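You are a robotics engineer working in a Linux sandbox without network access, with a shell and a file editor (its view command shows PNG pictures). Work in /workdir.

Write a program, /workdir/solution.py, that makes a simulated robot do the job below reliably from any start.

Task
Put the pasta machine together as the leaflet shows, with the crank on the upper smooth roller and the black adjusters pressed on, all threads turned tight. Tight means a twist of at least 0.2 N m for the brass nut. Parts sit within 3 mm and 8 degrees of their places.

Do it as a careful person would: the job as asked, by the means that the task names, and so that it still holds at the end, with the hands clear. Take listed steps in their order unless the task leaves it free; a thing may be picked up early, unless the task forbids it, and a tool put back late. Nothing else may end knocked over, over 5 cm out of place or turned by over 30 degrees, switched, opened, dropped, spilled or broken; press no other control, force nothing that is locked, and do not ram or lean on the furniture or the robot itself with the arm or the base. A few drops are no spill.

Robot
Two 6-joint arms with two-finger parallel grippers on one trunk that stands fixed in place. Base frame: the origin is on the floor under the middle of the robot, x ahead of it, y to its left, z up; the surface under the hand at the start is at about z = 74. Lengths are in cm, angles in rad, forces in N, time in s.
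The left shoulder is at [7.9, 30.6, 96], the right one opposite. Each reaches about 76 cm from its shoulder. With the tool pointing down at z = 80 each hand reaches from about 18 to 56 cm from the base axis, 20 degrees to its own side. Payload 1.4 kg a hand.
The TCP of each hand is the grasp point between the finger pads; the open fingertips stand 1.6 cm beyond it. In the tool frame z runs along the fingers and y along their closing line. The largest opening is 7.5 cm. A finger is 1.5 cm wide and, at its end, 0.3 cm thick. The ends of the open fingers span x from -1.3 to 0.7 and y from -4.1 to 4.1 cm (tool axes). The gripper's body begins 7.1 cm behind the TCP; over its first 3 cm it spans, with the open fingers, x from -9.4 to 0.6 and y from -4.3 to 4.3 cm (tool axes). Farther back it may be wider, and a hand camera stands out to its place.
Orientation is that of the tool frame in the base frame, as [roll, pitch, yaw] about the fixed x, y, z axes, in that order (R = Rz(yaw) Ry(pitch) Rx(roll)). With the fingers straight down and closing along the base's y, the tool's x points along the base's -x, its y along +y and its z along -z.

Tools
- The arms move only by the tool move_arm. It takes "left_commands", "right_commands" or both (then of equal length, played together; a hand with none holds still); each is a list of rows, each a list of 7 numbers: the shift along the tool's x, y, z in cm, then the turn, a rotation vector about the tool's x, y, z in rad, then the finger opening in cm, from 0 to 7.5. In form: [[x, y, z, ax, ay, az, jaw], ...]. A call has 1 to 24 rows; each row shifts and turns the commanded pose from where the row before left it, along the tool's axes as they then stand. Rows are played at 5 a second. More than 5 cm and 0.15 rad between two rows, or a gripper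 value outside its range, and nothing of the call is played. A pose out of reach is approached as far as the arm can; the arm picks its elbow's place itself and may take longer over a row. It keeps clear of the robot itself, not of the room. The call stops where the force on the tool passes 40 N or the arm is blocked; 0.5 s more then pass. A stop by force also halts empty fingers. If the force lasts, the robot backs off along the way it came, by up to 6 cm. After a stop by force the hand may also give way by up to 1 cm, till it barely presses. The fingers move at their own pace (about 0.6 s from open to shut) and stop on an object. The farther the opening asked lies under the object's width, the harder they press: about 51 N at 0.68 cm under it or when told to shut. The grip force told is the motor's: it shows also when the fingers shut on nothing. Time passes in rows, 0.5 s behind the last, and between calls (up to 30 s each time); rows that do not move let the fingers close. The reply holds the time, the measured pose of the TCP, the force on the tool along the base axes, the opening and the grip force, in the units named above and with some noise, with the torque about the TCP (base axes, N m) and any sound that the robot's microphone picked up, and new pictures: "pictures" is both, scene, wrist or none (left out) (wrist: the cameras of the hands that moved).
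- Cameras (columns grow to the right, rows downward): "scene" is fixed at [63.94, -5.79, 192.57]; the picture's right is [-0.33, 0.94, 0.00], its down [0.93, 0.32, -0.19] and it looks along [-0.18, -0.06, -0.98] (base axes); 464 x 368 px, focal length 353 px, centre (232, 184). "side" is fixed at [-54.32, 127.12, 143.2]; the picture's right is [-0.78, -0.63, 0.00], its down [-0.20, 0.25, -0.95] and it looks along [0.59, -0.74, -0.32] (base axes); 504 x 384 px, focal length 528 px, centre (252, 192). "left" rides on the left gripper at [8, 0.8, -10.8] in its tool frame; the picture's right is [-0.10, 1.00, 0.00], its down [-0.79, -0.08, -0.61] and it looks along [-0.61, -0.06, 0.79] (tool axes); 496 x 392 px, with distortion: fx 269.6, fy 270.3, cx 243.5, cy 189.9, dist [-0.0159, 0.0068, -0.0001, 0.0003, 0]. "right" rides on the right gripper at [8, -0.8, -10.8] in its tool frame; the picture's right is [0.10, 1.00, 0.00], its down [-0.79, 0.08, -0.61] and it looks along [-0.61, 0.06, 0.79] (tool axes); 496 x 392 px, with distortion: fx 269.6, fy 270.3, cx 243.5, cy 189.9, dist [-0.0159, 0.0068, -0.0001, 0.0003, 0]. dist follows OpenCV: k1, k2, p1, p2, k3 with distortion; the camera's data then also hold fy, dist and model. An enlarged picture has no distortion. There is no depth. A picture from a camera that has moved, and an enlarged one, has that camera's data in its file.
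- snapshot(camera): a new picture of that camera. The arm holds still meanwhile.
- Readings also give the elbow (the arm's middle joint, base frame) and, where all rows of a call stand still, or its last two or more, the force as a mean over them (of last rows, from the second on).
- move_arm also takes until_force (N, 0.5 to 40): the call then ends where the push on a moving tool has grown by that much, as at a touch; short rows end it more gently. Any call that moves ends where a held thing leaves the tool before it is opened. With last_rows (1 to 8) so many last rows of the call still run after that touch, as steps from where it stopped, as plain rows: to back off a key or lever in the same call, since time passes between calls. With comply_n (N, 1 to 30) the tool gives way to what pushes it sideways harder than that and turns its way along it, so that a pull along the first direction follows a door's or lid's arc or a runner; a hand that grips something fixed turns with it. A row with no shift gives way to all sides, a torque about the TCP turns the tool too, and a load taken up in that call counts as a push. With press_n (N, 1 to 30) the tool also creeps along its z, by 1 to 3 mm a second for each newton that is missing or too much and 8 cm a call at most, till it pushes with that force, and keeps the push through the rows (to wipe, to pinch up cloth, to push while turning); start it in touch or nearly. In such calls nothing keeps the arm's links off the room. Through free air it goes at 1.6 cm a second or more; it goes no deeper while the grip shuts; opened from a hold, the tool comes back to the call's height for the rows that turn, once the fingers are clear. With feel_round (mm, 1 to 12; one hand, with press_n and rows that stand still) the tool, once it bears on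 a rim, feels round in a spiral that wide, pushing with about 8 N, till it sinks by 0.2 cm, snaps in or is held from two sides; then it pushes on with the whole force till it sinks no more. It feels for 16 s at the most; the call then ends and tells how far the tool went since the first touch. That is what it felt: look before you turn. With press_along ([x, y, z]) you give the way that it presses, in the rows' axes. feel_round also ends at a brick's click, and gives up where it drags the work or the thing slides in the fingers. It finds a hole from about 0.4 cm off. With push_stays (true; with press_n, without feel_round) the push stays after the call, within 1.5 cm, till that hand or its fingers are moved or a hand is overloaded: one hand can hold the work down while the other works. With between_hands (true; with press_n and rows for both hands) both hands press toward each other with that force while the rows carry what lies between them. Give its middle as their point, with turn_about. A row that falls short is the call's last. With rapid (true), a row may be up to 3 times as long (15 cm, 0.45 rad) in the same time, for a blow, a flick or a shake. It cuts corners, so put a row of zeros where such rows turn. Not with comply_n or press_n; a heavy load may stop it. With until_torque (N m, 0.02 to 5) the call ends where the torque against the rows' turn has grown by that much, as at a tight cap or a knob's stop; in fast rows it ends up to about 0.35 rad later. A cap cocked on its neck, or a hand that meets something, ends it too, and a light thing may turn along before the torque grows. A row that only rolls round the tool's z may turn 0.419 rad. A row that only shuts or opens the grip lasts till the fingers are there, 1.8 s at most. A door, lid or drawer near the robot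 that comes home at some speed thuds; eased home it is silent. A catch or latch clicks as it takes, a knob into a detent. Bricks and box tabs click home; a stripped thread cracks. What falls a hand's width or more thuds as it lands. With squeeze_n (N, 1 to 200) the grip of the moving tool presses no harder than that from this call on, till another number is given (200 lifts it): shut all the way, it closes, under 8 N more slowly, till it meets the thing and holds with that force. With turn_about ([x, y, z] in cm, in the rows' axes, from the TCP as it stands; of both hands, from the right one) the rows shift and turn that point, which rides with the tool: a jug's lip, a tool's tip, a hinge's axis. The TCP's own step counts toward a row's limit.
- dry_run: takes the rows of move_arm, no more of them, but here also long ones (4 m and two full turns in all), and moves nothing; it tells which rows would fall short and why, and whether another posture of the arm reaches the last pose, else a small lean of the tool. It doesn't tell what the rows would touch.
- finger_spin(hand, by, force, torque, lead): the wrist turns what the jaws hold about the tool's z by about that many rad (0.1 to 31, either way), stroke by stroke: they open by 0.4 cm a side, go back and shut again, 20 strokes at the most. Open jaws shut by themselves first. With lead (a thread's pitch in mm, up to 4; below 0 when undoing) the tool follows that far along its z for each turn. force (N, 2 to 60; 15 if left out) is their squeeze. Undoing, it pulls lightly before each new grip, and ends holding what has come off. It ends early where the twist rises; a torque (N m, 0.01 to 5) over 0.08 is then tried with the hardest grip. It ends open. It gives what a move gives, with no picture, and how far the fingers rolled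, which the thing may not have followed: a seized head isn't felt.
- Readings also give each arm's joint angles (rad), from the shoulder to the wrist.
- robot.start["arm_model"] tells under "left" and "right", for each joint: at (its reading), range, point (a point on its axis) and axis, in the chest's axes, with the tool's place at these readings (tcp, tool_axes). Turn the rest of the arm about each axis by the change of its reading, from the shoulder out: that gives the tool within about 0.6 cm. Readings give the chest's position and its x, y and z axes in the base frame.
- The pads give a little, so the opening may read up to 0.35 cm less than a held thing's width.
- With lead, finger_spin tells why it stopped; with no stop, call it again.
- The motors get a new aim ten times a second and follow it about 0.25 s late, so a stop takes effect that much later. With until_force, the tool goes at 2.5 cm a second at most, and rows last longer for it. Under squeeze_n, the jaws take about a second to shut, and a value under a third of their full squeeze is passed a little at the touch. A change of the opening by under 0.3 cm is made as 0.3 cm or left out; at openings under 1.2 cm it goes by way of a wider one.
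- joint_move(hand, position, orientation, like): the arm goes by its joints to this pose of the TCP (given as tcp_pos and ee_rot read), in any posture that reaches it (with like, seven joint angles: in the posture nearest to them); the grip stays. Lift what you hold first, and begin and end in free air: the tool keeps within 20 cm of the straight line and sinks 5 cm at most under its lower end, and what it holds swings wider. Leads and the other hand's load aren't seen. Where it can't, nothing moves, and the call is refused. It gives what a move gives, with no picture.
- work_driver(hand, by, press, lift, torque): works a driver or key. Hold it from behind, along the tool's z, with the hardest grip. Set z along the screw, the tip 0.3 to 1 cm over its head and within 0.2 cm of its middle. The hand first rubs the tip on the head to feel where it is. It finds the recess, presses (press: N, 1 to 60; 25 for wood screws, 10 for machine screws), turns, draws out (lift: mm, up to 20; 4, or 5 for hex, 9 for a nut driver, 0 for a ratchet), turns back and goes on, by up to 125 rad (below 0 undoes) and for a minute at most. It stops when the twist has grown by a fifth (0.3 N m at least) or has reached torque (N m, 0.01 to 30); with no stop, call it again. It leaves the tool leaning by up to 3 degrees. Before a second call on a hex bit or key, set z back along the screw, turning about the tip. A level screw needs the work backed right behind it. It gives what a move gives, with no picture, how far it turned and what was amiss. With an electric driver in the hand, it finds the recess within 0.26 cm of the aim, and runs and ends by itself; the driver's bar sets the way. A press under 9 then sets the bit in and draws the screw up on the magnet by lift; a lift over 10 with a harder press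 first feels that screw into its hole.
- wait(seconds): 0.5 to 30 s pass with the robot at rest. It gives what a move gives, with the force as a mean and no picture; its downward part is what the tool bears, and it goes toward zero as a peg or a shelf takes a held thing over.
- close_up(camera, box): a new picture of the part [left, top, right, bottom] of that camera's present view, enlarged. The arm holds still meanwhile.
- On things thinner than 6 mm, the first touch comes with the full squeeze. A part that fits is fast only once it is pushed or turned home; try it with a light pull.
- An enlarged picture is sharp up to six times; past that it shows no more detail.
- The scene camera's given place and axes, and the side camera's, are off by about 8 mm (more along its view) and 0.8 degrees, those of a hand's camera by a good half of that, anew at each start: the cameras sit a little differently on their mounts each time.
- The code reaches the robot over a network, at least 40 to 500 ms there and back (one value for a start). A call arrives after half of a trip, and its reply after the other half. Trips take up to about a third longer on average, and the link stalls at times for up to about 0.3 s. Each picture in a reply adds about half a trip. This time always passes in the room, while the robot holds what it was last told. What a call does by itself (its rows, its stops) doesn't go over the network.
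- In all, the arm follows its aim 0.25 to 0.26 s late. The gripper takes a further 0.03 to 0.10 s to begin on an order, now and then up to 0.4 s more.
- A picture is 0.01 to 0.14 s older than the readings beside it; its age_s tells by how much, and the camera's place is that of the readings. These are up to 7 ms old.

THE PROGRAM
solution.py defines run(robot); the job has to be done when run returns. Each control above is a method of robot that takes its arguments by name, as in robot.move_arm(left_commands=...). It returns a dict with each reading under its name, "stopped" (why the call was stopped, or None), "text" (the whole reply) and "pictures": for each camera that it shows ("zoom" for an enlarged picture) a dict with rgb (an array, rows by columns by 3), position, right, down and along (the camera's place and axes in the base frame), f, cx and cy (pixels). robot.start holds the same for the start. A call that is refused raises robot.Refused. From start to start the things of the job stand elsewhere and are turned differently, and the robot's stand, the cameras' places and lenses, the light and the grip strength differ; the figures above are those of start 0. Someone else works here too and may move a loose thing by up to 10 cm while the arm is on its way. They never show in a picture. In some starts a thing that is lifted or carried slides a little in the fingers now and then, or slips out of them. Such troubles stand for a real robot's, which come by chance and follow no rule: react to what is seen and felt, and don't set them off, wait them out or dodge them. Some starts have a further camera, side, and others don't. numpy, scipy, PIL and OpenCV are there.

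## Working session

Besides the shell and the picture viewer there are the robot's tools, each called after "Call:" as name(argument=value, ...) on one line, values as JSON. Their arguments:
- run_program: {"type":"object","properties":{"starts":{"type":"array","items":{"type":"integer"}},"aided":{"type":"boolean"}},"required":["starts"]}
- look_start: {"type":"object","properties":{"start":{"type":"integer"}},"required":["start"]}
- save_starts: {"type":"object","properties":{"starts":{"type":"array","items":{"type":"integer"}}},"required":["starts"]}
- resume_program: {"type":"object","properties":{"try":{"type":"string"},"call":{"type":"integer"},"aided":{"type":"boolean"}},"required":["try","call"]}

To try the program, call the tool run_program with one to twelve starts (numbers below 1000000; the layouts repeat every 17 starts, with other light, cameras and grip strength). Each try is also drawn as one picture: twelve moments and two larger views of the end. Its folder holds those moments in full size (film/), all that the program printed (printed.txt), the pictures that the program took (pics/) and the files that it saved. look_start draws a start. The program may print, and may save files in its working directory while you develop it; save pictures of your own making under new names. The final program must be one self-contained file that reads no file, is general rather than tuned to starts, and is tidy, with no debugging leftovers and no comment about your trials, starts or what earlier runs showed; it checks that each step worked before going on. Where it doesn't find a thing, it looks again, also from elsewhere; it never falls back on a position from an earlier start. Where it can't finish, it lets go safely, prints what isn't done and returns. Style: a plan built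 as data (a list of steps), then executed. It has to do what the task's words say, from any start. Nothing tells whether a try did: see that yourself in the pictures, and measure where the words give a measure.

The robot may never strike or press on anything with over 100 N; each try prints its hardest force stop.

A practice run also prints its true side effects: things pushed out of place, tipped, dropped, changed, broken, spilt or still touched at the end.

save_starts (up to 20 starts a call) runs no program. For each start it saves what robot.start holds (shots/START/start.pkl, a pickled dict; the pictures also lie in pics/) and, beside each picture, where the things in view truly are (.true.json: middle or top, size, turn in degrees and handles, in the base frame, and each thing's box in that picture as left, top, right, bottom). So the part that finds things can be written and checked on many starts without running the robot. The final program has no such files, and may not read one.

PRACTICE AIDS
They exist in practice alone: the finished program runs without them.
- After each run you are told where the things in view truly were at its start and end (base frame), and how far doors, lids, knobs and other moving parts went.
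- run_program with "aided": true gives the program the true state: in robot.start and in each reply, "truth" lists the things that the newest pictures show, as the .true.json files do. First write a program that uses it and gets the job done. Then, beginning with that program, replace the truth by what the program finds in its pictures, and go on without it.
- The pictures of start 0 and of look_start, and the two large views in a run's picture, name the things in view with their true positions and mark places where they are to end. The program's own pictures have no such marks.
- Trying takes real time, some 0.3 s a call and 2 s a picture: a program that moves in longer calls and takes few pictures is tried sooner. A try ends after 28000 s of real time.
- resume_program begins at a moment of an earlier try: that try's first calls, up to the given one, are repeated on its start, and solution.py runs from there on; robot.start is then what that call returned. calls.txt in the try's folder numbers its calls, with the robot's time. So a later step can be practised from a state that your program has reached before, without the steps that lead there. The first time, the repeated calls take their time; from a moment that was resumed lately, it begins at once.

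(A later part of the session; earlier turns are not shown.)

Call:
run_program(starts=[80,83,84,85,86,87])

```text
start 80: the program ran to its end; ended at 2615 s after 1371 calls; force stops 0; side effects: none; picture: runs/047_start80/film.png
truly, at the start (base frame, cm): machine base middle [62.1, 6.4, 80.6], turned 72.0 degrees; smooth roller middle [46.5, 42.7, 76.6], turned -85.0 degrees; ribbed roller middle [53.0, 43.3, 76.6], turned -85.0 degrees; smooth roller middle [59.4, 43.8, 76.6], turned -85.0 degrees; ribbed roller middle [40.0, 42.2, 76.6], turned -85.0 degrees; slide block middle [34.4, 40.8, 75.0], turned 123.0 degrees; slide block middle [39.6, -0.9, 75.0], turned 174.0 degrees; side frame middle [58.4, -14.6, 79.9], turned -81.0 degrees; top bar middle [62.5, -16.9, 75.9], turned 98.0 degrees; slide block middle [34.6, 45.7, 75.0], turned 154.0 degrees; slide block middle [55.6, 23.7, 75.0], turned -176.0 degrees; side frame middle [59.5, -21.5, 79.9], turned -81.0 degrees; top bar middle [40.0, -15.9, 76.3], turned -61.0 degrees; gear guard middle [73.7, 34.7, 79.4], turned -73.0 degrees; crank handle middle [40.5, 8.1, 75.0], turned -122.0 degrees; brass nut middle [47.2, 21.7, 74.9], turned 149.0 degrees
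truly, at the end (base frame, cm): machine base middle [40.0, 6.6, 80.6], turned 91.0 degrees; smooth roller middle [36.5, 8.8, 79.5], turned 91.0 degrees; ribbed roller middle [43.5, 8.9, 79.5], turned 91.0 degrees; smooth roller middle [36.5, 8.7, 82.1], turned 91.0 degrees; ribbed roller middle [43.5, 9.0, 82.1], turned 91.0 degrees; slide block middle [43.8, 0.2, 83.6], turned 91.0 degrees; slide block middle [36.7, 0.0, 83.6], turned 91.0 degrees; side frame middle [40.2, 0.1, 80.3], turned -89.0 degrees; top bar middle [39.8, 16.7, 85.8], turned 91.0 degrees; slide block middle [43.3, 16.8, 83.6], turned 92.0 degrees; slide block middle [36.3, 16.5, 83.6], turned 92.0 degrees; side frame middle [39.8, 16.7, 80.3], turned -88.0 degrees; top bar middle [40.2, 0.1, 85.8], turned 91.0 degrees; gear guard middle [40.3, -2.8, 80.6], turned 91.0 degrees; crank handle middle [36.3, 21.3, 79.2], turned 90.0 degrees; brass nut middle [40.2, 0.1, 86.9], turned 158.0 degrees
fit the top bar at the crank end: the right arm finds no free way
tighten the brass nut at the guard end: the hand does not settle over the nut
fit the gear guard: the gear guard does not go in
the pasta machine is put together

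start 83: the program ran to its end; ended at 1487 s after 1039 calls; force stops 0; side effects: none; picture: runs/047_start83/film.png
truly, at the start (base frame, cm): machine base middle [49.9, 2.4, 80.6], turned -91.0 degrees; smooth roller middle [47.2, 34.4, 76.6], turned -100.0 degrees; ribbed roller middle [53.6, 33.3, 76.6], turned -100.0 degrees; smooth roller middle [70.6, 27.7, 75.4], turned 6.0 degrees; ribbed roller middle [40.8, 35.5, 76.6], turned -100.0 degrees; slide block middle [63.7, 15.1, 75.0], turned 156.0 degrees; slide block middle [50.4, 17.8, 75.0], turned 21.0 degrees; side frame middle [54.7, -24.0, 79.9], turned -90.0 degrees; top bar middle [28.9, -20.2, 75.1], turned -177.0 degrees; slide block middle [66.6, 10.1, 75.0], turned 177.0 degrees; slide block middle [60.8, 9.8, 75.0], turned 13.0 degrees; side frame middle [54.7, -31.0, 79.9], turned -90.0 degrees; top bar middle [38.4, -31.7, 76.3], turned 95.0 degrees; gear guard middle [64.5, -1.1, 79.4], turned 140.0 degrees; crank handle middle [33.7, -7.0, 75.0], turned -94.0 degrees; brass nut middle [52.6, -14.8, 74.9], turned -46.0 degrees
truly, at the end (base frame, cm): machine base middle [43.0, 1.9, 80.6], turned -91.0 degrees; smooth roller middle [46.5, -0.5, 79.5], turned -91.0 degrees; ribbed roller middle [39.5, -0.5, 79.5], turned -91.0 degrees; smooth roller middle [70.6, 27.7, 75.4], turned 6.0 degrees; ribbed roller middle [40.8, 35.5, 76.6], turned -100.0 degrees; slide block middle [63.7, 15.1, 75.0], turned 156.0 degrees; slide block middle [50.4, 17.8, 75.0], turned 21.0 degrees; side frame middle [42.8, -8.2, 80.3], turned -91.0 degrees; top bar middle [28.9, -20.2, 75.1], turned -177.0 degrees; slide block middle [66.6, 10.1, 75.0], turned 177.0 degrees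; slide block middle [60.8, 9.8, 75.0], turned 13.0 degrees; side frame middle [43.2, 8.4, 80.3], turned -91.0 degrees; top bar middle [38.4, -31.7, 76.3], turned 95.0 degrees; gear guard middle [64.5, -1.1, 79.4], turned 140.0 degrees; crank handle middle [52.4, -43.6, 75.0], turned 89.0 degrees; brass nut middle [52.6, -14.8, 74.9], turned -46.0 degrees
fit the upper smooth roller: index 0 is out of bounds for axis 0 with size 0
fit the upper smooth roller: index 0 is out of bounds for axis 0 with size 0
fit the upper smooth roller: index 0 is out of bounds for axis 0 with size 0
fit the upper smooth roller: index 0 is out of bounds for axis 0 with size 0
fit the upper smooth roller: index 0 is out of bounds for axis 0 with size 0
fit the upper smooth roller: index 0 is out of bounds for axis 0 with size 0
fit the upper smooth roller: index 0 is out of bounds for axis 0 with size 0
fit the upper smooth roller: index 0 is out of bounds for axis 0 with size 0
not done: fit the upper smooth roller; fit the upper ribbed roller; fit the rear slide block at the guard end;

start 84: the program ran to its end; ended at 1312 s after 768 calls; force stops 0; side effects: none; picture: runs/047_start84/film.png
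truly, at the start (base frame, cm): machine base middle [55.3, 7.3, 80.6], turned -88.0 degrees; smooth roller middle [44.9, 35.9, 76.6], turned -91.0 degrees; ribbed roller middle [63.2, 45.6, 75.3], turned 95.0 degrees; smooth roller middle [57.9, 35.8, 76.6], turned -91.0 degrees; ribbed roller middle [38.4, 36.0, 76.6], turned -91.0 degrees; slide block middle [40.6, 21.2, 75.0], turned -160.0 degrees; slide block middle [52.5, 24.0, 75.0], turned 91.0 degrees; side frame middle [68.0, -17.5, 79.9], turned -89.0 degrees; top bar middle [57.3, -34.5, 75.1], turned 39.0 degrees; slide block middle [36.2, 17.1, 75.0], turned 91.0 degrees; slide block middle [39.9, -2.8, 75.0], turned 99.0 degrees; side frame middle [68.1, -24.5, 79.9], turned -89.0 degrees; top bar middle [34.8, -22.3, 75.1], turned -7.0 degrees; gear guard middle [71.0, 7.9, 79.4], turned -12.0 degrees; crank handle middle [39.2, 6.8, 75.0], turned -89.0 degrees; brass nut middle [60.6, -11.1, 74.9], turned 31.0 degrees
truly, at the end (base frame, cm): machine base middle [42.5, 0.6, 80.6], turned -93.0 degrees; smooth roller middle [45.9, -1.8, 79.5], turned -93.0 degrees; ribbed roller middle [39.0, -1.5, 79.5], turned -93.0 degrees; smooth roller middle [46.0, -1.9, 82.1], turned -93.0 degrees; ribbed roller middle [38.9, -1.6, 82.1], turned -93.0 degrees; slide block middle [38.5, -9.3, 83.6], turned -93.0 degrees; slide block middle [39.4, 7.3, 83.6], turned 87.0 degrees; side frame middle [42.0, -9.5, 80.3], turned -93.0 degrees; top bar middle [42.9, 7.1, 85.8], turned -93.0 degrees; slide block middle [45.6, -9.6, 83.6], turned 87.0 degrees; slide block middle [46.4, 7.0, 83.6], turned 87.0 degrees; side frame middle [42.9, 7.1, 80.3], turned -93.0 degrees; top bar middle [42.0, -9.5, 85.8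], turned -93.0 degrees; gear guard middle [71.0, 7.9, 79.4], turned -12.0 degrees; crank handle middle [40.7, -43.6, 75.0], turned 89.0 degrees; brass nut middle [42.9, 7.1, 86.9], turned 78.0 degrees
fit the brass nut at the crank end: no hand can get at the brass nut
fit the brass nut at the crank end: no hand can get at the brass nut
fit the brass nut at the crank end: no hand can get at the brass nut
fit the brass nut at the crank end: no hand can get at the brass nut
fit the brass nut at the crank end: no hand can get at the brass nut
fit the brass nut at the crank end: no hand can get at the brass nut
fit the brass nut at the crank end: no hand can get at the brass nut
fit the brass nut at the crank end: no hand can get at the brass nut
not done: fit the brass nut at the crank end; tighten the brass nut at the crank end; fit the gear guard; fit

start 85: the program ran to its end; ended at 1196 s after 880 calls; force stops 0; side effects: pm frame0 on the floor; picture: runs/047_start85/film.png
truly, at the start (base frame, cm): machine base middle [49.6, -5.1, 80.6], turned -90.0 degrees; smooth roller middle [48.0, 25.2, 76.6], turned -105.0 degrees; ribbed roller middle [54.3, 23.5, 76.6], turned -105.0 degrees; smooth roller middle [67.7, 20.7, 75.5], turned 164.0 degrees; ribbed roller middle [41.8, 26.8, 76.6], turned -105.0 degrees; slide block middle [38.8, 10.0, 75.0], turned 142.0 degrees; slide block middle [30.7, -9.9, 75.0], turned -149.0 degrees; side frame middle [56.8, -37.5, 79.9], turned -85.0 degrees; top bar middle [40.2, -54.4, 75.1], turned -85.0 degrees; slide block middle [35.0, 0.9, 75.0], turned 29.0 degrees; slide block middle [66.0, -14.1, 75.0], turned 90.0 degrees; side frame middle [57.4, -44.5, 79.9], turned -85.0 degrees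; top bar middle [61.0, -27.0, 75.1], turned -83.0 degrees; gear guard middle [62.2, -0.8, 79.4], turned 9.0 degrees; crank handle middle [35.6, -19.5, 75.0], turned -92.0 degrees; brass nut middle [36.1, -27.3, 74.9], turned 113.0 degrees
truly, at the end (base frame, cm): machine base middle [42.6, -1.4, 80.6], turned -90.0 degrees; smooth roller middle [48.0, 25.2, 76.6], turned -105.0 degrees; ribbed roller middle [54.3, 23.5, 76.6], turned -105.0 degrees; smooth roller middle [67.7, 20.7, 75.5], turned 164.0 degrees; ribbed roller middle [41.8, 26.8, 76.6], turned -105.0 degrees; slide block middle [39.8, 37.9, 75.0], turned 61.0 degrees; slide block middle [30.7, -9.9, 75.0], turned -149.0 degrees; side frame middle [-8.6, 33.1, 0.7], turned -98.0 degrees; top bar middle [40.2, -54.4, 75.1], turned -85.0 degrees; slide block middle [42.6, -45.6, 75.0], turned -179.0 degrees; slide block middle [66.0, -14.1, 75.0], turned 90.0 degrees; side frame middle [42.5, -11.5, 80.3], turned -90.0 degrees; top bar middle [61.0, -27.0, 75.1], turned -83.0 degrees; gear guard middle [62.2, -0.8, 79.4], turned 9.0 degrees; crank handle middle [35.6, -19.5, 75.0], turned -92.0 degrees; brass nut middle [36.1, -27.3, 74.9], turned 113.0 degrees
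the side frame at the guard end has left the fingers
fit the side frame at the guard end: the side frame at the guard end is not in its place
fit the side frame at the guard end: index 0 is out of bounds for axis 0 with size 0
fit the side frame at the guard end: index 0 is out of bounds for axis 0 with size 0
fit the side frame at the guard end: index 0 is out of bounds for axis 0 with size 0
fit the side frame at the guard end: index 0 is out of bounds for axis 0 with size 0
fit the side frame at the guard end: index 0 is out of bounds for axis 0 with size 0
fit the side frame at the guard end: index 0 is out of bounds for axis 0 with size 0
fit the side frame at the guard end: index 0 is out of bounds for axis 0 with size 0
not done: fit the side frame at the guard end; fit the lower smooth roller; fit the lower ribbed roller; fit t

start 86: the program ran to its end; ended at 3403 s after 1605 calls; force stops 0; side effects: none; picture: runs/047_start86/film.png
truly, at the start (base frame, cm): machine base middle [59.0, 14.0, 80.6], turned -81.0 degrees; smooth roller middle [39.7, 46.3, 76.6], turned -103.0 degrees; ribbed roller middle [46.1, 44.9, 76.6], turned -103.0 degrees; smooth roller middle [59.0, 50.1, 75.5], turned 36.0 degrees; ribbed roller middle [33.4, 47.7, 76.6], turned -103.0 degrees; slide block middle [44.7, 12.1, 75.0], turned -59.0 degrees; slide block middle [40.6, 20.9, 75.0], turned -87.0 degrees; side frame middle [54.7, -14.0, 79.9], turned -90.0 degrees; top bar middle [34.2, -12.9, 76.3], turned -110.0 degrees; slide block middle [30.7, 14.4, 75.0], turned 76.0 degrees; slide block middle [45.5, -6.3, 75.0], turned 95.0 degrees; side frame middle [54.7, -21.0, 79.9], turned -90.0 degrees; top bar middle [65.7, -6.5, 75.1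], turned -80.0 degrees; gear guard middle [65.7, 33.8, 79.4], turned -101.0 degrees; crank handle middle [41.7, 3.8, 75.0], turned -78.0 degrees; brass nut middle [61.6, -28.5, 74.9], turned -106.0 degrees
truly, at the end (base frame, cm): machine base middle [41.6, 6.9, 80.6], turned -95.0 degrees; smooth roller middle [44.9, 4.4, 79.5], turned -95.0 degrees; ribbed roller middle [38.0, 6.0, 82.1], turned 85.0 degrees; smooth roller middle [44.9, 4.5, 82.1], turned -95.0 degrees; ribbed roller middle [37.9, 4.9, 79.5], turned -95.0 degrees; slide block middle [37.2, -2.8, 83.6], turned -95.0 degrees; slide block middle [45.6, 13.2, 83.6], turned -95.0 degrees; side frame middle [42.2, 13.4, 80.3], turned -95.0 degrees; top bar middle [42.2, 13.4, 85.8], turned -95.0 degrees; slide block middle [38.7, 13.7, 83.6], turned 85.0 degrees; slide block middle [44.2, -3.4, 83.6], turned 85.0 degrees; side frame middle [40.7, -3.1, 80.3], turned -95.0 degrees; top bar middle [40.8, -3.1, 85.8], turned -94.0 degrees; gear guard middle [42.4, 16.4, 80.6], turned -95.0 degrees; crank handle middle [43.7, -8.0, 79.2], turned -95.0 degrees; brass nut middle [42.1, 13.4, 86.9], turned 107.0 degrees
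fit the rear slide block at the guard end: the fingers missed the slide block
fit the top bar at the guard end: the top bar at the guard end does not go in
fit the top bar at the guard end: the top bar at the guard end does not go in
fit the top bar at the guard end: the top bar at the guard end does not go in
fit the gear guard: the gear guard does not go in
settle the crank: the crank does not stay on its axle
the pasta machine is put together

start 87: the program ran to its end; ended at 1113 s after 842 calls; force stops 0; side effects: none; picture: runs/047_start87/film.png
truly, at the start (base frame, cm): machine base middle [45.5, 2.8, 80.6], turned -90.0 degrees; smooth roller middle [35.2, 31.5, 76.6], turned -90.0 degrees; ribbed roller middle [41.7, 31.5, 76.6], turned -90.0 degrees; smooth roller middle [48.2, 31.5, 76.6], turned -90.0 degrees; ribbed roller middle [28.7, 31.5, 76.6], turned -90.0 degrees; slide block middle [33.7, 13.7, 75.0], turned -24.0 degrees; slide block middle [27.6, 16.7, 75.0], turned 135.0 degrees; side frame middle [58.3, -24.1, 79.9], turned -115.0 degrees; top bar middle [29.6, -15.5, 75.1], turned -116.0 degrees; slide block middle [32.9, 7.6, 75.0], turned 166.0 degrees; slide block middle [41.1, -12.7, 75.0], turned -22.0 degrees; side frame middle [55.3, -30.5, 79.9], turned -115.0 degrees; top bar middle [38.1, -38.4, 75.1], turned -19.0 degrees; gear guard middle [58.0, 26.8, 79.4], turned -10.0 degrees; crank handle middle [29.5, -2.8, 75.0], turned -91.0 degrees; brass nut middle [58.1, 4.0, 74.9], turned 162.0 degrees
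truly, at the end (base frame, cm): machine base middle [44.0, 2.7, 80.6], turned -94.0 degrees; smooth roller middle [47.4, 0.2, 79.5], turned -94.0 degrees; ribbed roller middle [40.3, 0.7, 79.5], turned -94.0 degrees; smooth roller middle [47.3, 0.1, 82.1], turned -94.0 degrees; ribbed roller middle [28.7, 31.4, 76.6], turned -90.0 degrees; slide block middle [33.7, 13.7, 75.0], turned -24.0 degrees; slide block middle [27.6, 16.7, 75.0], turned 135.0 degrees; side frame middle [43.3, -7.3, 80.3], turned -94.0 degrees; top bar middle [29.6, -15.5, 75.1], turned -116.0 degrees; slide block middle [32.9, 7.6, 75.0], turned 166.0 degrees; slide block middle [41.1, -12.7, 75.0], turned -22.0 degrees; side frame middle [44.4, 9.2, 80.3], turned -94.0 degrees; top bar middle [38.1, -38.4, 75.1], turned -19.0 degrees; gear guard middle [58.0, 26.8, 79.4], turned -10.0 degrees; crank handle middle [29.5, -2.8, 75.0], turned -91.0 degrees; brass nut middle [58.1, 4.0, 74.9], turned 162.0 degrees
fit the upper ribbed roller: index 0 is out of bounds for axis 0 with size 0
fit the upper ribbed roller: index 0 is out of bounds for axis 0 with size 0
fit the upper ribbed roller: index 0 is out of bounds for axis 0 with size 0
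fit the upper ribbed roller: index 0 is out of bounds for axis 0 with size 0
fit the upper ribbed roller: index 0 is out of bounds for axis 0 with size 0
fit the upper ribbed roller: index 0 is out of bounds for axis 0 with size 0
fit the upper ribbed roller: index 0 is out of bounds for axis 0 with size 0
fit the upper ribbed roller: index 0 is out of bounds for axis 0 with size 0
not done: fit the upper ribbed roller; fit the rear slide block at the guard end; fit the rear slide block at
```

```bash
cd /workdir/runs; for s in 83 85 87; do echo == $s; grep -B2 -A25 -m1 "Traceback" 047_start$s/log.txt | cut -c1-200; done; ls 047_start83 | head -30
```

```text
== 83
c305 p157 t517 survey bar rack [([37.9, -27.0, 74.2], 85, np.float64(0.92))]
c308 p158 t538 sight left support 0.81 seen 940 strain 4.5 [-0.04 -0.03  0.06] [-0.02 -0.01  0.2 ]
c308 p158 t538 TROUBLE index 0 is out of bounds for axis 0 with size 0 Traceback (most recent call last):
  File "solution.py", line 3347, in carry_out
    step.take(world)
    ~~~~~~~~~^^^^^^^
  File "solution.py", line 3263, in take
    self.action(world, *([self.seat] if self.seat else []))
    ~~~~~~~~~~~^^^^^^^^^^^^^^^^^^^^^^^^^^^^^^^^^^^^^^^^^^^^
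  File "solution.py", line 2895, in install
    arm, T = fetch(world, seat)
             ~~~~~^^^^^^^^^^^^^
  File "solution.py", line 2602, in fetch
    look(world)
    ~~~~^^^^^^^
  File "solution.py", line 2600, in <lambda>
    for look in (look_over_table, lambda world: search_closely(world, seat.kind)):
                                                ~~~~~~~~~~~~~~^^^^^^^^^^^^^^^^^^
  File "solution.py", line 2427, in search_closely
    if world.scan(arm, kind, points.mean(0)):
       ~~~~~~~~~~^^^^^^^^^^^^^^^^^^^^^^^^^^^
  File "solution.py", line 1849, in scan
    found = [t for t in self.look_for(view, kind, 1, others + hand, allowed, others) if t.score > 0.62][:1]
                        ~~~~~~~~~~~~~^^^^^^^^^^^^^^^^^^^^^^^^^^^^^^^^^^^^^^^^^^^^^^^
  File "solution.py", line 1827, in look_for
    more = search(view, kind, relief, others, count + 1, allowed, self.on_table, every_rest)
  File "solution.py", line 1116, in search
    paint[grown(taken_up(view, [(s, T) for s, T in others if s.paints[0] != WOOD]))] = 0
== 85
c278 p146 t435 sight right support 0.76 seen 840 strain 1.5 [-0.02  0.03  0.03] [ 0.06 -0.05  0.11]
c278 p146 t435 sight right support 0.77 seen 837 strain 0.3 [-0.05 -0.03  0.07] [ 0.07 -0.07  0.34]
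c278 p146 t435 TROUBLE index 0 is out of bounds for axis 0 with size 0 Traceback (most recent call last):
  File "solution.py", line 3347, in carry_out
    step.take(world)
    ~~~~~~~~~^^^^^^^
  File "solution.py", line 3263, in take
    self.action(world, *([self.seat] if self.seat else []))
    ~~~~~~~~~~~^^^^^^^^^^^^^^^^^^^^^^^^^^^^^^^^^^^^^^^^^^^^
  File "solution.py", line 2895, in install
    arm, T = fetch(world, seat)
             ~~~~~^^^^^^^^^^^^^
  File "solution.py", line 2602, in fetch
    look(world)
    ~~~~^^^^^^^
  File "solution.py", line 2600, in <lambda>
    for look in (look_over_table, lambda world: search_closely(world, seat.kind)):
                                                ~~~~~~~~~~~~~~^^^^^^^^^^^^^^^^^^
  File "solution.py", line 2427, in search_closely
    if world.scan(arm, kind, points.mean(0)):
       ~~~~~~~~~~^^^^^^^^^^^^^^^^^^^^^^^^^^^
  File "solution.py", line 1849, in scan
    found = [t for t in self.look_for(view, kind, 1, others + hand, allowed, others) if t.score > 0.62][:1]
                        ~~~~~~~~~~~~~^^^^^^^^^^^^^^^^^^^^^^^^^^^^^^^^^^^^^^^^^^^^^^^
  File "solution.py", line 1827, in look_for
    more = search(view, kind, relief, others, count + 1, allowed, self.on_table, every_rest)
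  File "solution.py", line 1116, in search
    paint[grown(taken_up(view, [(s, T) for s, T in others if s.paints[0] != WOOD]))] = 0
== 87
c276 p123 t456 sight left support 0.74 seen 812 strain 9.3 [-0.06 -0.1   0.16] [-0.08 -0.06 -0.01]
c276 p123 t456 sight left support 0.79 seen 812 strain 3.1 [-0.16 -0.09  0.23] [-0.16 -0.3   0.04]
c276 p123 t456 TROUBLE index 0 is out of bounds for axis 0 with size 0 Traceback (most recent call last):
  File "solution.py", line 3347, in carry_out
    step.take(world)
    ~~~~~~~~~^^^^^^^
  File "solution.py", line 3263, in take
    self.action(world, *([self.seat] if self.seat else []))
    ~~~~~~~~~~~^^^^^^^^^^^^^^^^^^^^^^^^^^^^^^^^^^^^^^^^^^^^
  File "solution.py", line 2895, in install
    arm, T = fetch(world, seat)
             ~~~~~^^^^^^^^^^^^^
  File "solution.py", line 2602, in fetch
    look(world)
    ~~~~^^^^^^^
  File "solution.py", line 2600, in <lambda>
    for look in (look_over_table, lambda world: search_closely(world, seat.kind)):
                                                ~~~~~~~~~~~~~~^^^^^^^^^^^^^^^^^^
  File "solution.py", line 2427, in search_closely
    if world.scan(arm, kind, points.mean(0)):
       ~~~~~~~~~~^^^^^^^^^^^^^^^^^^^^^^^^^^^
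  File "solution.py", line 1849, in scan
    found = [t for t in self.look_for(view, kind, 1, others + hand, allowed, others) if t.score > 0.62][:1]
                        ~~~~~~~~~~~~~^^^^^^^^^^^^^^^^^^^^^^^^^^^^^^^^^^^^^^^^^^^^^^^
  File "solution.py", line 1827, in look_for
    more = search(view, kind, relief, others, count + 1, allowed, self.on_table, every_rest)
  File "solution.py", line 1116, in search
    paint[grown(taken_up(view, [(s, T) for s, T in others if s.paints[0] != WOOD]))] = 0
calls.txt
film
film.png
log.txt
ov
pics
printed.txt
rec.pkl
solution.py
state_170.pkl
state_193.pkl
state_220.pkl
state_240.pkl
state_259.pkl
state_47.pkl
state_77.pkl
state_93.pkl
view_1003.pkl
view_1019.pkl
view_1034.pkl
view_130.pkl
view_145.pkl
view_160.pkl
view_17.pkl
view_274.pkl
view_289.pkl
view_305.pkl
view_32.pkl
view_324.pkl
view_339.pkl
```

```bash
cd /workdir; cat src/j_world.py
```

```text
# ---------------------------------------------------------------- what is where

class Thing:
    """A part or rack: loose on the table, in a hand, or seated at a pose in the machine's frame (proven once seen there)."""

    def __init__(self, sighting):
        self.kind, self.shape = sighting.kind, sighting.kind.shape
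        self.T, self.cov, self.score = sighting.T, sighting.cov, sighting.score
        self.seat, self.proven, self.snapped, self.fell = None, False, False, False
        self.sighted_at, self.shifts, self.examined, self.pin = sighting.centre, 0, False, np.zeros(4)

    @property
    def centre(self):
        return apply(self.T, self.shape.centre)


STAND = Shape().block((-20, 14.5), (-42, 42), (0, 91)).finish()


class World:
    """The robot's picture of the table, and the looks that keep it true."""

    def __init__(self, robot):
        self.robot = robot
        self.calibration = Calibration(74.0)
        self.arms = {hand: Arm(robot, hand, self.calibration) for hand in HANDS}
        self.arms["left"].partner, self.arms["right"].partner = self.arms["right"], self.arms["left"]
        self.lens = robot.start["pictures"]["scene"]
        self.things, self.fixtures, self.outline = [], [(STAND, np.eye(4))], None
        self.has_machine, self.berth = False, None
        self.filled, self.refuted, self.letdowns = {}, [], []
        self.fallen, self.drops, self.orderly = set(), {}, None

    @property
    def machine(self):
        return self.calibration.machine

    @property
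    def level(self):
        return self.calibration.level

    def loose(self, kind=None):
        held = [arm.held for arm in self.arms.values()]
        return [t for t in self.things if t.seat is None and t not in held and kind in (None, t.kind)]

    def built(self, but=()):
        seated = [(t.shape, self.machine @ t.seat) for t in self.things if t.seat is not None and t not in but]
        return [(BASE.shape, self.machine)] * self.has_machine + seated

    def placed(self, but=()):
        """Shapes and poses of all that stands on the table."""
        return self.built(but) + [(t.shape, t.T) for t in self.loose() if t not in but]

    def obstacles(self, but=(), more=()):
        return Solids(self.placed(but) + self.fixtures + list(more))

    def inland(self, points):
        """How far points lie inside the table's outline."""
        return np.array([cv2.pointPolygonTest(self.outline, p[:2].tolist(), True) for p in np.reshape(points, (-1, 3))])

    @property
    def sides(self):
        """The least and the greatest y for the arms: a wall may stand just beyond either end of the table."""
        return (-56.0, 56.0) if self.outline is None else (self.outline[:, 1].min() - 3, self.outline[:, 1].max() + 3)

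    def on_table(self, point):
        return self.inland(point)[0] > -2

    def unfound(self):
        """The kinds of parts of which too few have been seen for sure."""
        is_sure = lambda t: t.score > 0.6 or t not in self.loose()
        return [kind for kind, count in KIT.items() if kind.grips and sum(t.kind is kind and is_sure(t) for t in self.things) < count]

    def reserved(self):
        """Patches of the table that stay free for the machine and for the hands at its ends."""
        patch = np.array([(x, y, 0) for x in (-16, 21) for y in (-9, 9)])
        place = apply(self.machine if self.berth is None else self.berth, patch)
        return [np.vstack([apply(self.machine, patch), place, place + (12, 0, 0)])]

    def forget(self, thing):
        """Strikes out a thing that is not where it was believed to be."""
        self.things.remove(thing)
        if thing.seat is not None:
            self.fallen.add(thing.kind)
        self.filled = {seat: part for seat, part in self.filled.items() if part is not thing}

    # -- pictures

    def expected_view(self, arm=None):
        """A camera's present view, without taking a picture."""
        if arm is None:
            return View(self.lens, self.calibration.scene(camera_pose(self.lens)))
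        return View(dict(arm.lens, dist=0), arm.camera)

    def sees_machine(self, arm, tool, held, T, opening):
        """Whether the hand's camera would make out the machine past the fingers and a held shape at T."""
        view = self.expected_view(arm)
        view.T = tool @ arm.mount
        blockers = Solids(self.built() + [(held, T), (hand_shape(opening), tool)])
        return sum(len(view.visible(shape, P, blockers, 250)) for shape, P in self.built() if shape in LANDMARKS) > 150

    def shows_machine(self, arm, tools):
        """For each tool pose, whether the hand's camera has a good part of the base, a frame or a bar in its picture."""
        view, cameras, shares = self.expected_view(arm), tools @ arm.mount, [np.zeros(len(tools))]
        for shape, T in self.built():
            if shape in LANDMARKS:
                local = (apply(T, shape.spots) - cameras[:, None, :3, 3]) @ cameras[:, :3, :3]
                shares.append((np.abs(local[..., :2]) * view.f < local[..., 2:] * view.size / 2).all(2).mean(1))
        return np.max(shares, 0) > 0.45

    def close_up(self, arm, points, border=0.0):
        """An enlarged picture, by a hand's camera or else the scene's, that shows these points."""
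        whole = self.expected_view(arm)
        points = np.reshape(points, (-1, 3))
        pixels, pad = whole.project(points), border * whole.scale(points.mean(0))
        low, high = np.clip(pixels.min(0) - pad, 0, whole.size), np.clip(pixels.max(0) + pad, 0, whole.size)
        half = whole.size / 2 * np.clip(((high - low) / whole.size).max(), 1 / 6, 1)
        middle = np.clip((low + high) / 2, half, whole.size - half)
        box = np.round(np.concatenate([middle - half, middle + half])).astype(int).tolist()
        reply = self.robot.close_up(camera=arm.hand if arm else "scene", box=box)
        if arm and arm.hand + "_tcp_pos" in reply:
            arm.note(reply)
        return View(reply["pictures"]["zoom"], self.expected_view(arm).T)

    def arm_mask(self, view, poses):
        mask = np.zeros(view.size[::-1], np.uint8)
        for arm, T in poses:
            centres, radii = arm.balls(T, arm.width)
            for centre, radius in zip(centres[0], radii):
                if (centre - view.T[:3, 3]) @ view.T[:3, 2] > 3:
                    cv2.circle(mask, view.project(centre).astype(int).tolist(), int((radius + 1.2) * view.scale(centre)), 1, -1)
        return mask > 0

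    def work_area(self, view, far=82):
        mask = np.zeros(view.size[::-1], np.uint8)
        corners = [(x, y, self.level) for x, y in ((16, -62), (far, -62), (far, 62), (16, 62))]
        return cv2.fillConvexPoly(mask, view.project(corners).astype(np.int32), 1) > 0

    def overview(self):
        """The work area from the scene camera, put together from enlarged tiles."""
        whole = self.robot.snapshot(camera="scene")["pictures"]["scene"]
        view = self.expected_view()
        tile = (view.size * min(1.0, view.scale(np.array([50, 0, self.level])) / 11)).astype(int)
        y, x = np.nonzero(self.work_area(view))
        cover = lambda v, n, limit: np.linspace(v.min(), max(v.min(), v.max() - n), math.ceil((np.ptp(v) + 1) / (n - 2))).clip(0, limit - n).astype(int)
        tiles = [self.robot.close_up(camera="scene", box=[int(v) for v in (left, top, left + tile[0], top + tile[1])])["pictures"]["zoom"]
                 for top in cover(y, tile[1], view.size[1]) for left in cover(x[(y >= top) & (y < top + tile[1])], tile[0], view.size[0])]
        return add_paints(View(stitch(whole, tiles), view.T), self.level)

    def table_top(self, view):
        """Marks the pixels of the table that neither the arms nor the leaflet cover; notes the table's outline and the leaflet."""
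        scale = view.scale(np.array([50, 0, self.level])) / 4
        small = lambda image: cv2.resize(image.astype(np.uint8), None, fx=0.25, fy=0.25, interpolation=cv2.INTER_AREA)
        disc = lambda cm: cv2.getStructuringElement(cv2.MORPH_ELLIPSE, (2 * round(cm * scale / 2) + 1,) * 2)
        hull = lambda mask: cv2.convexHull(np.argwhere(mask)[:, ::-1] * 4 + 2)
        filled = lambda corners: cv2.fillConvexPoly(np.zeros(view.size[::-1], np.uint8), corners, 1)
        arms = self.arm_mask(view, [(arm, arm.tool) for arm in self.arms.values()])
        labels, _ = ndimage.label(cv2.erode(small(view.paints[TABLE]), disc(1)) > 200)
        sizes = np.bincount(labels.ravel())[1:]
        corners = hull(np.isin(labels, 1 + np.flatnonzero(sizes > 0.01 * sizes.max())))
        top, around = (cv2.dilate(filled(corners), np.ones((int(cm * 8 * scale),) * 2)) > 0 for cm in (0.4, 1.75))
        paper = cv2.morphologyEx(small(view.paints[STEEL] * (around & ~arms)), cv2.MORPH_OPEN, disc(0.5)) > 128
        paper = ndimage.binary_fill_holes(cv2.morphologyEx(paper.astype(np.uint8), cv2.MORPH_CLOSE, disc(1)))
        labels, count = ndimage.label(cv2.morphologyEx(paper.astype(np.uint8), cv2.MORPH_OPEN, disc(5)))
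        beyond = ~small(self.work_area(view, 78)).astype(bool) | (ndimage.binary_erosion(np.ones_like(paper), iterations=3) == 0)
        sheet = np.isin(labels, [k for k in range(1, count + 1) if beyond[labels == k].any()])
        if self.outline is None:
            self.outline = view.on_level(corners[:, 0], self.level)[:, :2].astype(np.float32)
        if sheet.any():
            top &= cv2.dilate(filled(hull(sheet)), np.ones((int(4 * scale),) * 2)) == 0
            self.fixtures[1:] = [leaflet_at(view.on_level(hull(sheet)[:, 0], self.level))]
        return top & ~arms & self.work_area(view)

    def survey(self):
        """Looks over the whole table for the machine and for all loose things."""
        view = self.overview()
        record_view(view)
        allowed = self.table_top(view)
        if not (self.has_machine and self.sight_machine(None, view)):
            self.find_machine(view, allowed)
        if self.fallen and self.orderly is not None:
            view.changed = changes(view, self.orderly)
        known, others = self.loose(), self.built()
        self.things = [t for t in self.things if t not in known]
        others += [(arm.held.shape, arm.tool @ arm.grasp) for arm in self.arms.values() if arm.held]
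        erase(view, others)
        for kind, count in KIT.items():
            count -= sum(t.kind is kind for t in self.things)
            beneath = self.built() + [(t.shape, t.T) for t in known if t.kind is not kind]
            things = self.look_for(view, kind, count, others, allowed, beneath) if count else []
            for thing in [t for t in known if t.kind is kind]:
                anew = next((t for t in things if np.linalg.norm(t.centre - thing.centre) < 2), None)
                if anew is None:
                    thing.score = min(thing.score, 0.45 if view.marks(allowed, thing.centre) else 0.61)
                    things.append(thing)
                elif thing.score > 0.6 and not thing.fell:
                    anew.fell = False
                    if kind.rest_of(anew.T) is not kind.rest_of(thing.T) and np.linalg.norm(anew.centre - thing.centre) < 0.8:
                        things[things.index(anew)] = thing
            things = sorted(things, key=lambda t: -t.score)[:count]
            trace("survey", kind.name, [(t.centre.round(1).tolist(), round(heading(t.T) / DEG), round(t.score, 2)) for t in things])
            self.things += things
            others += [(t.shape, t.T) for t in things]
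            erase(view, [(t.shape, t.T) for t in things if t.score > 0.6])
        if self.orderly is None or not (self.unfound() or any(t.fell for t in self.loose())):
            self.orderly = likeness(view)

    def look_for(self, view, kind, count, others, allowed, beneath):
        """Things of a kind in a picture: first as they usually lie, then in every way that they can, fallen ones on other things too."""
        found = []
        for every_rest in (False, True)[:len(kind.rests) + (kind in self.fallen)]:
            if sum(s.score > 0.6 for s in found) < count or kind in self.fallen:
                relief = Relief(self.level, beneath * (every_rest and kind in self.fallen))
                more = search(view, kind, relief, others, count + 1, allowed, self.on_table, every_rest)
                more = [s for s in more if s.score > 0.6 or kind in self.fallen or not (every_rest and kind.rest_of(s.T).fee)]
                found = sorted(found + more, key=lambda s: -s.score)
        things = []
        for sighting in found:
            near = lambda centre: np.linalg.norm(sighting.centre - centre) < 1.5
            if not any(near(t.centre) for t in things) and (sighting.score > 0.7 or not any(near(c) for k, c in self.refuted if k is kind)):
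                things.append(Thing(sighting))
                things[-1].cov = sighting.cov + kind.rest_of(sighting.T).spread(sighting.T, 0.35, 1.0)
                things[-1].fell = kind in self.fallen
        return things

    def scan(self, arm, kind, point):
        """Looks for a part round a point with a hand's camera; tells whether one was found."""
        corners = point + np.array([(-12, -12, 0), (12, -12, 0), (12, 12, 0), (-12, 12, 0)])
        view = add_paints(self.close_up(arm, corners), self.level, white=0.1)
        if self.shows_machine(arm, arm.tool[None])[0]:
            self.sight_machine(arm, view)
        doubtful, hand = self.loose(kind), [(hand_shape(arm.width), arm.tool)]
        others, view.changed = self.placed(doubtful), np.True_
        erase(view, others)
        allowed = view.mask([(Shape().block(*zip(corners.min(0), corners.max(0) + (0, 0, 1))).finish(), np.eye(4))]) & ~view.mask(hand)
        found = [t for t in self.look_for(view, kind, 1, others + hand, allowed, others) if t.score > 0.62][:1]
        trace("scan", kind.name, point, [(t.centre, t.score) for t in found])
        snap("scan", view, [Body(t.shape, t.T) for t in found])
        if found:
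            self.things = [t for t in self.things if t not in doubtful] + found
        return bool(found)

    def find_machine(self, view, allowed):
        found = search(view, BASE, Relief(self.level), [], 1, allowed, self.on_table)
        if not found:
            raise Trouble("the machine's base is not in sight")
        self.calibration.machine = pose((*found[0].T[:2, 3], self.level), rot(EZ * heading(found[0].T)))
        self.calibration.loosen(3, 6)
        self.has_machine = True
        self.sight_machine(None, view)

    def riders(self, arm, camera):
        """The hand and what it holds, as bodies that ride with its camera."""
        bodies = [Body(hand_shape(arm.width), inv(arm.mount), camera, matched=False)]
        return bodies + ([Body(arm.held.shape, arm.hold, camera, matched=False)] if arm.held else [])

    def fit_machine(self, arm, view, calibration):
        """Fits the machine into a picture and corrects a calibration by it; gives the support, or 0 if it is not seen well."""
        view.T = self.expected_view(arm).T
        rows = calibration.hand_rows(arm.hand, arm.kin, arm.q, arm.torque, view.T) if arm else calibration.scene_rows(view.T)
        camera = Unknown(view.T, calibration.expect(rows))
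        doubtful = [t for t in self.things if t.seat is not None and not t.proven]
        marks = [Body(shape, T, matched=shape in LANDMARKS) for shape, T in self.built(doubtful)]
        hiding = [Body(t.shape, t.T, matched=False) for t in self.loose() if t.shape.radius > 6]
        hiding += [Body(t.shape, self.machine @ t.seat, matched=False) for t in doubtful]
        hiding += self.riders(arm, camera) if arm else [Body(s, T, matched=False) for hand in self.arms.values() for s, T in hand.solids()]
        support, seen = align(view, camera, marks, hiding)
        strain = camera.strain
        trace("sight", arm and arm.hand, "support %.2f seen %d strain %.1f" % (support, seen, strain), camera.offset[:3], camera.offset[3:] / DEG)
        record("sight", arm and (arm.hand, arm.read, arm.torque), inv(self.machine) @ camera.T, camera.cov, support)
        snap("machine", view, marks + hiding)
        calibration.absorb(rows, camera)
        return support * (seen > 80 and support > (0.48 if strain < 12 else 0.6) and strain < 80), seen

    def sight_machine(self, arm, view):
        """Corrects the calibration by a picture of the machine, more freely if that fits far better; tells whether it was seen."""
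        if arm:
            self.calibration.move_on(arm.hand, arm.q)
        better = copy.deepcopy(self.calibration)
        support, seen = self.fit_machine(arm, view, better)
        if support < 0.76:
            freer = copy.deepcopy(self.calibration)
            if arm:
                freer.unsettle(arm.hand)
            else:
                freer.loosen(2.5, 7)
            other, _ = self.fit_machine(arm, view, freer)
            if other > support + 0.04 + 12 / max(seen, 1) * bool(support):
                better, support = freer, other
        if support:
            before = self.expected_view().T
            self.calibration.adopt(better)
            for thing in self.loose() if arm else ():
                thing.T = self.expected_view().T @ inv(before) @ thing.T
        view.T = self.expected_view(arm).T
        return bool(support)

    def sight_thing(self, arm, thing):
        """Fits a loose thing afresh into a hand's picture; tells whether it is still about where it was."""
        kind, shape = thing.kind, thing.shape
        relief = Relief(self.level, self.placed([thing]) * thing.fell)
        level = float(np.median(relief.under(shape, thing.T)[1]))
        view = add_paints(self.close_up(arm, apply(thing.T, shape.corners), 3.0), self.level, white=0.1)
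        others = self.placed([thing]) + [(hand_shape(arm.width), arm.tool)]
        cov = thing.cov + spread((0.35, 0.35, 0.2), (0.4, 0.4, 3.0)) + spread(0.2, (3, 3, 0)) * thing.fell
        sunk = lambda s: relief.sunk(shape, s.T)
        rating = lambda s: s.score * (0.6 + 0.4 * s.paint) - 0.2 * sunk(s)
        best, rivals = judge(view, kind, thing.T, cov, others, True), []
        if kind.rest_of(thing.T).turns > 4:
            best = max(best, judge(view, kind, reversed_pose(best.T, best.centre), cov, others, True), key=rating)
        if best.score < kind.sure or thing.fell:
            for rest in enumerate(kind.rests):
                rivals += [judge_resting(view, kind, T, relief, others, 1.0, 6.0, spread(0.2, 0.4), True)
                           for _, _, T in sweep(view, kind, [rest], thing.centre, level, 2.5)[:2 + (len(kind.rests) == 1)]]
        trace("rivals", [(round(rating(s), 2), round(s.paint, 2), round(sunk(s), 2), kind.rests.index(kind.rest_of(s.T))) for s in [best] + rivals])
        rival = max(rivals, key=rating, default=best)
        best = rival if rating(rival) > rating(best) + (0.02 if thing.fell else 0.1) else best
        if sunk(best):
            ray = best.centre - view.T[:3, 3]
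            best = judge(view, kind, moved(best.T, ray / ray[2] * (sunk(best) + 0.3)), spread((0.4, 0.4, 0.08), (0.4, 0.4, 3.0)), others, True)
        trace("thing", kind.name, "score %.2f" % best.score, best.centre - thing.centre, "turn %.1f" % (gap(kind.twin_nearest(best.T, thing.T), thing.T)[1] / DEG), best.centre)
        snap(kind.name, view, [Body(shape, best.T)] + [Body(s, T, matched=False) for s, T in others])
        if best.score < kind.sure - 0.15 * (thing.score > 0.6 or np.linalg.norm(best.centre - thing.centre) < 1.5):
            return False
        thing.T = self.flip_to_pin(view, thing, best.T, others) if kind is BAR else best.T
        thing.cov, thing.score = best.cov, max(thing.score, best.score)
        return True

    def flip_to_pin(self, view, bar, T, others):
        """The flip of a bar's fitted pose that all looks for its pin so far speak for."""
        poses = T @ FLIPS
        former = int(np.argmin([gap(P, bar.T)[1] for P in poses]))
        votes = bar.pin[np.arange(4) ^ former] * (gap(poses[former], bar.T)[1] < 0.7) + pin_evidence(view, T, others) + (0.04, 0, 0, 0)
        for k, P in enumerate(poses):
            votes[k] -= max(0.0, self.level - 0.45 - apply(P, PIN.corners)[:, 2].min()) + 0.3 * (P[2, 2] < -0.7 and BAR not in self.fallen)
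        bar.pin = votes[np.arange(4) ^ votes.argmax()]
        trace("pin", votes)
        return poses[votes.argmax()]

    def sight_held(self, arm, view, poses, cov, pivot):
        """Fits the held thing into its hand's picture, starting from likely poses; gives the best fit."""
        shape = arm.held.shape
        part = view.crop(apply(poses[0], shape.centre), 1.6 * shape.radius + 1.5, 45.0)
        others = [(hand_shape(arm.width), arm.tool)] + self.built()
        best = max((locate(part, shape, T, cov, pivot, others) for T in poses), key=lambda body: body.support)
        trace("held", arm.held.kind.name, "support %.2f seen %d" % (best.support, best.seen), arm.tool[:3, :3].T @ best.where.offset[:3], arm.tool[:3, :3].T @ best.where.offset[3:] / DEG, "width", arm.width)
        snap("held", part, [best] + [Body(s, T, matched=False) for s, T in others])
        return best


LANDMARKS = (BASE.shape, FRAME.shape, BAR.shape)


def leaflet_at(outline):
    """The leaflet as a board that leans back from the near edge of its outline on the table's plane."""
    sides = [(a, b) for a, b in zip(outline, np.roll(outline, -1, 0)) if abs(b[1] - a[1]) > 2 * abs(b[0] - a[0])]
    weigh = lambda side: abs(side[1][1] - side[0][1]) * (max(side[0][0], side[1][0]) < outline[:, 0].min() + 10)
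    a, b = sorted(max(sides, key=weigh), key=lambda p: p[1]) if sides else (outline[0], outline[0] + EY)
    T = pose(a, rot(EZ * math.atan2(a[0] - b[0], b[1] - a[1])))
    local = apply(inv(T), outline)
    near = local[local[:, 0] < 2.5]
    board = Shape().block((0, 6), (near[:, 1].min() - 1, near[:, 1].max() + 1), (-3, 32)).finish()
    return board, T @ shift(local[:, 0].min() - 0.3) @ turn(EY, 20 * DEG)
```

```bash
cd /workdir; cat dev/lg.sh; grep -nE "survey (smooth|ribbed)|STEP|TEXT|TROUBLE|LOST|thing " runs/047_start83/log.txt | cut -c1-260 | head -60
```

```text
#!/bin/bash
# lg.sh dir from to [grep -v pattern]
awk -v a=$2 -v b=$3 '{n=substr($1,2)+0; if ($1 !~ /^c[0-9]/ || (n>=a && n<=b)) print}' /workdir/runs/$1/log.txt | grep -Ev "${4:- survey |CHECKPOINT}" | sed -E 's/ p[0-9]+ t[0-9]+//; s/np.float64//g; s/  +/ /g; s/\[ /[/g; s/ \]/]/g; s/(^|[^0-9])0\.([0-9])/\1.\2/g' | cut -c1-200
1:c0 p0 t0 STEP find the parts
5:c17 p13 t10 survey ribbed roller [([52.8, 34.0, 76.2], -99, np.float64(0.7)), ([39.7, 36.3, 76.1], -102, np.float64(0.55))]
6:c17 p13 t10 survey smooth roller [([46.4, 35.1, 76.1], -99, np.float64(0.79)), ([69.4, 27.9, 76.0], 7, np.float64(0.55))]
18:c32 p26 t26 survey ribbed roller [([52.7, 33.7, 76.2], -98, np.float64(0.71)), ([39.6, 35.9, 76.1], -97, np.float64(0.54))]
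19:c32 p26 t26 survey smooth roller [([46.4, 34.9, 76.0], -99, np.float64(0.83)), ([69.4, 27.7, 76.0], 7, np.float64(0.53))]
31:c47 p39 t42 survey ribbed roller [([52.6, 33.7, 76.2], -99, np.float64(0.68)), ([39.6, 36.1, 76.0], -101, np.float64(0.54))]
32:c47 p39 t42 survey smooth roller [([46.3, 34.9, 76.0], -99, np.float64(0.8)), ([69.3, 27.7, 76.0], 7, np.float64(0.51))]
42:c47 p39 t42 STEP learn the errors of the arms
58:c77 p51 t134 STEP bring the base within reach
61:c79 p52 t142 thing crank score 0.78 [-0.01  0.12  0.03] turn 0.3 [34.52 -6.61 74.67]
75:c130 p69 t224 survey ribbed roller [([41.6, 35.8, 75.7], -99, np.float64(0.66)), ([54.5, 34.0, 75.7], -99, np.float64(0.64))]
76:c130 p69 t224 survey smooth roller [([48.1, 34.7, 75.7], -99, np.float64(0.79)), ([71.0, 27.3, 75.7], 7, np.float64(0.53))]
88:c145 p82 t241 survey ribbed roller [([41.6, 35.8, 75.7], -99, np.float64(0.67)), ([54.5, 34.1, 75.7], -99, np.float64(0.61))]
89:c145 p82 t241 survey smooth roller [([48.1, 34.7, 75.7], -99, np.float64(0.79)), ([71.0, 27.3, 75.7], 7, np.float64(0.53))]
101:c160 p95 t256 survey ribbed roller [([54.4, 33.6, 75.8], -99, np.float64(0.7)), ([41.6, 35.8, 75.7], -99, np.float64(0.67))]
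102:c160 p95 t256 survey smooth roller [([48.1, 34.7, 75.7], -99, np.float64(0.8)), ([71.0, 27.3, 75.6], 7, np.float64(0.54))]
117:c170 p99 t296 STEP gather the far parts
119:c170 p99 t296 STEP fit the side frame at the crank end
121:c172 p100 t305 thing side frame score 0.82 [ 0.05 -0.09 -0.28] turn 0.1 [ 55.64 -23.93  79.11]
136:c193 p103 t344 STEP fit the side frame at the guard end
138:c196 p104 t350 thing side frame score 0.84 [ 0.18 -0.23 -0.3 ] turn 0.6 [ 55.78 -31.04  79.08]
161:c220 p110 t393 STEP fit the lower smooth roller
163:c224 p111 t405 thing smooth roller score 0.90 [-0.26 -0.11  0.41] turn 0.7 [47.78 34.63 76.11]
176:c240 p114 t438 STEP fit the lower ribbed roller
178:c243 p115 t445 thing ribbed roller score 0.82 [-0.2   0.11  0.44] turn 1.3 [54.21 33.74 76.17]
190:c259 p118 t477 STEP fit the upper smooth roller
194:c274 p131 t486 survey ribbed roller [([41.6, 35.8, 75.7], -99, np.float64(0.72))]
195:c274 p131 t486 survey smooth roller [([70.9, 27.3, 75.6], 7, np.float64(0.51))]
207:c289 p144 t501 survey ribbed roller [([41.6, 35.9, 75.6], -99, np.float64(0.71))]
208:c289 p144 t501 survey smooth roller [([70.9, 27.3, 75.6], 7, np.float64(0.5))]
220:c305 p157 t517 survey ribbed roller [([41.3, 35.8, 75.7], -97, np.float64(0.56))]
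221:c305 p157 t517 survey smooth roller [([71.0, 27.4, 75.6], 7, np.float64(0.5))]
231:c308 p158 t538 TROUBLE index 0 is out of bounds for axis 0 with size 0 Traceback (most recent call last):
263:c324 p171 t548 survey ribbed roller [([41.6, 35.9, 75.7], -99, np.float64(0.71))]
264:c324 p171 t548 survey smooth roller [([71.0, 27.3, 75.6], 7, np.float64(0.51))]
276:c339 p184 t563 survey ribbed roller [([41.6, 35.8, 75.7], -99, np.float64(0.72))]
277:c339 p184 t563 survey smooth roller [([71.0, 27.3, 75.6], 7, np.float64(0.55))]
289:c354 p197 t578 survey ribbed roller [([41.6, 35.8, 75.8], -99, np.float64(0.74))]
290:c354 p197 t578 survey smooth roller [([71.0, 27.3, 75.6], 7, np.float64(0.55))]
299:c354 p197 t578 STEP fit the upper smooth roller
303:c369 p210 t592 survey ribbed roller [([41.6, 35.8, 75.7], -99, np.float64(0.71))]
304:c369 p210 t592 survey smooth roller [([71.0, 27.3, 75.6], 7, np.float64(0.55))]
316:c384 p223 t608 survey ribbed roller [([41.6, 35.9, 75.6], -99, np.float64(0.72))]
317:c384 p223 t608 survey smooth roller [([71.0, 27.3, 75.6], 7, np.float64(0.54))]
329:c399 p236 t623 survey ribbed roller [([41.6, 35.9, 75.6], -99, np.float64(0.72))]
330:c399 p236 t623 survey smooth roller [([71.0, 27.3, 75.6], 7, np.float64(0.56))]
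340:c402 p237 t642 TROUBLE index 0 is out of bounds for axis 0 with size 0 Traceback (most recent call last):
372:c418 p250 t652 survey ribbed roller [([41.6, 35.8, 75.7], -99, np.float64(0.71))]
373:c418 p250 t652 survey smooth roller [([71.0, 27.3, 75.6], 7, np.float64(0.52))]
385:c433 p263 t666 survey ribbed roller [([41.6, 35.8, 75.6], -99, np.float64(0.7))]
386:c433 p263 t666 survey smooth roller [([71.0, 27.3, 75.6], 7, np.float64(0.52))]
398:c448 p276 t681 survey ribbed roller [([41.6, 35.8, 75.7], -99, np.float64(0.71))]
399:c448 p276 t681 survey smooth roller [([71.0, 27.3, 75.6], 7, np.float64(0.55))]
415:c460 p280 t723 STEP fit the upper smooth roller
419:c475 p293 t730 survey ribbed roller [([41.6, 35.8, 75.7], -99, np.float64(0.7))]
420:c475 p293 t730 survey smooth roller [([71.0, 27.3, 75.6], 7, np.float64(0.55))]
432:c490 p306 t749 survey ribbed roller [([41.6, 35.8, 75.7], -99, np.float64(0.71))]
433:c490 p306 t749 survey smooth roller [([71.0, 27.3, 75.6], 7, np.float64(0.56))]
445:c506 p319 t766 survey ribbed roller [([41.6, 35.8, 75.9], -99, np.float64(0.75))]
446:c506 p319 t766 survey smooth roller [([71.0, 27.3, 75.6], 6, np.float64(0.56))]
```

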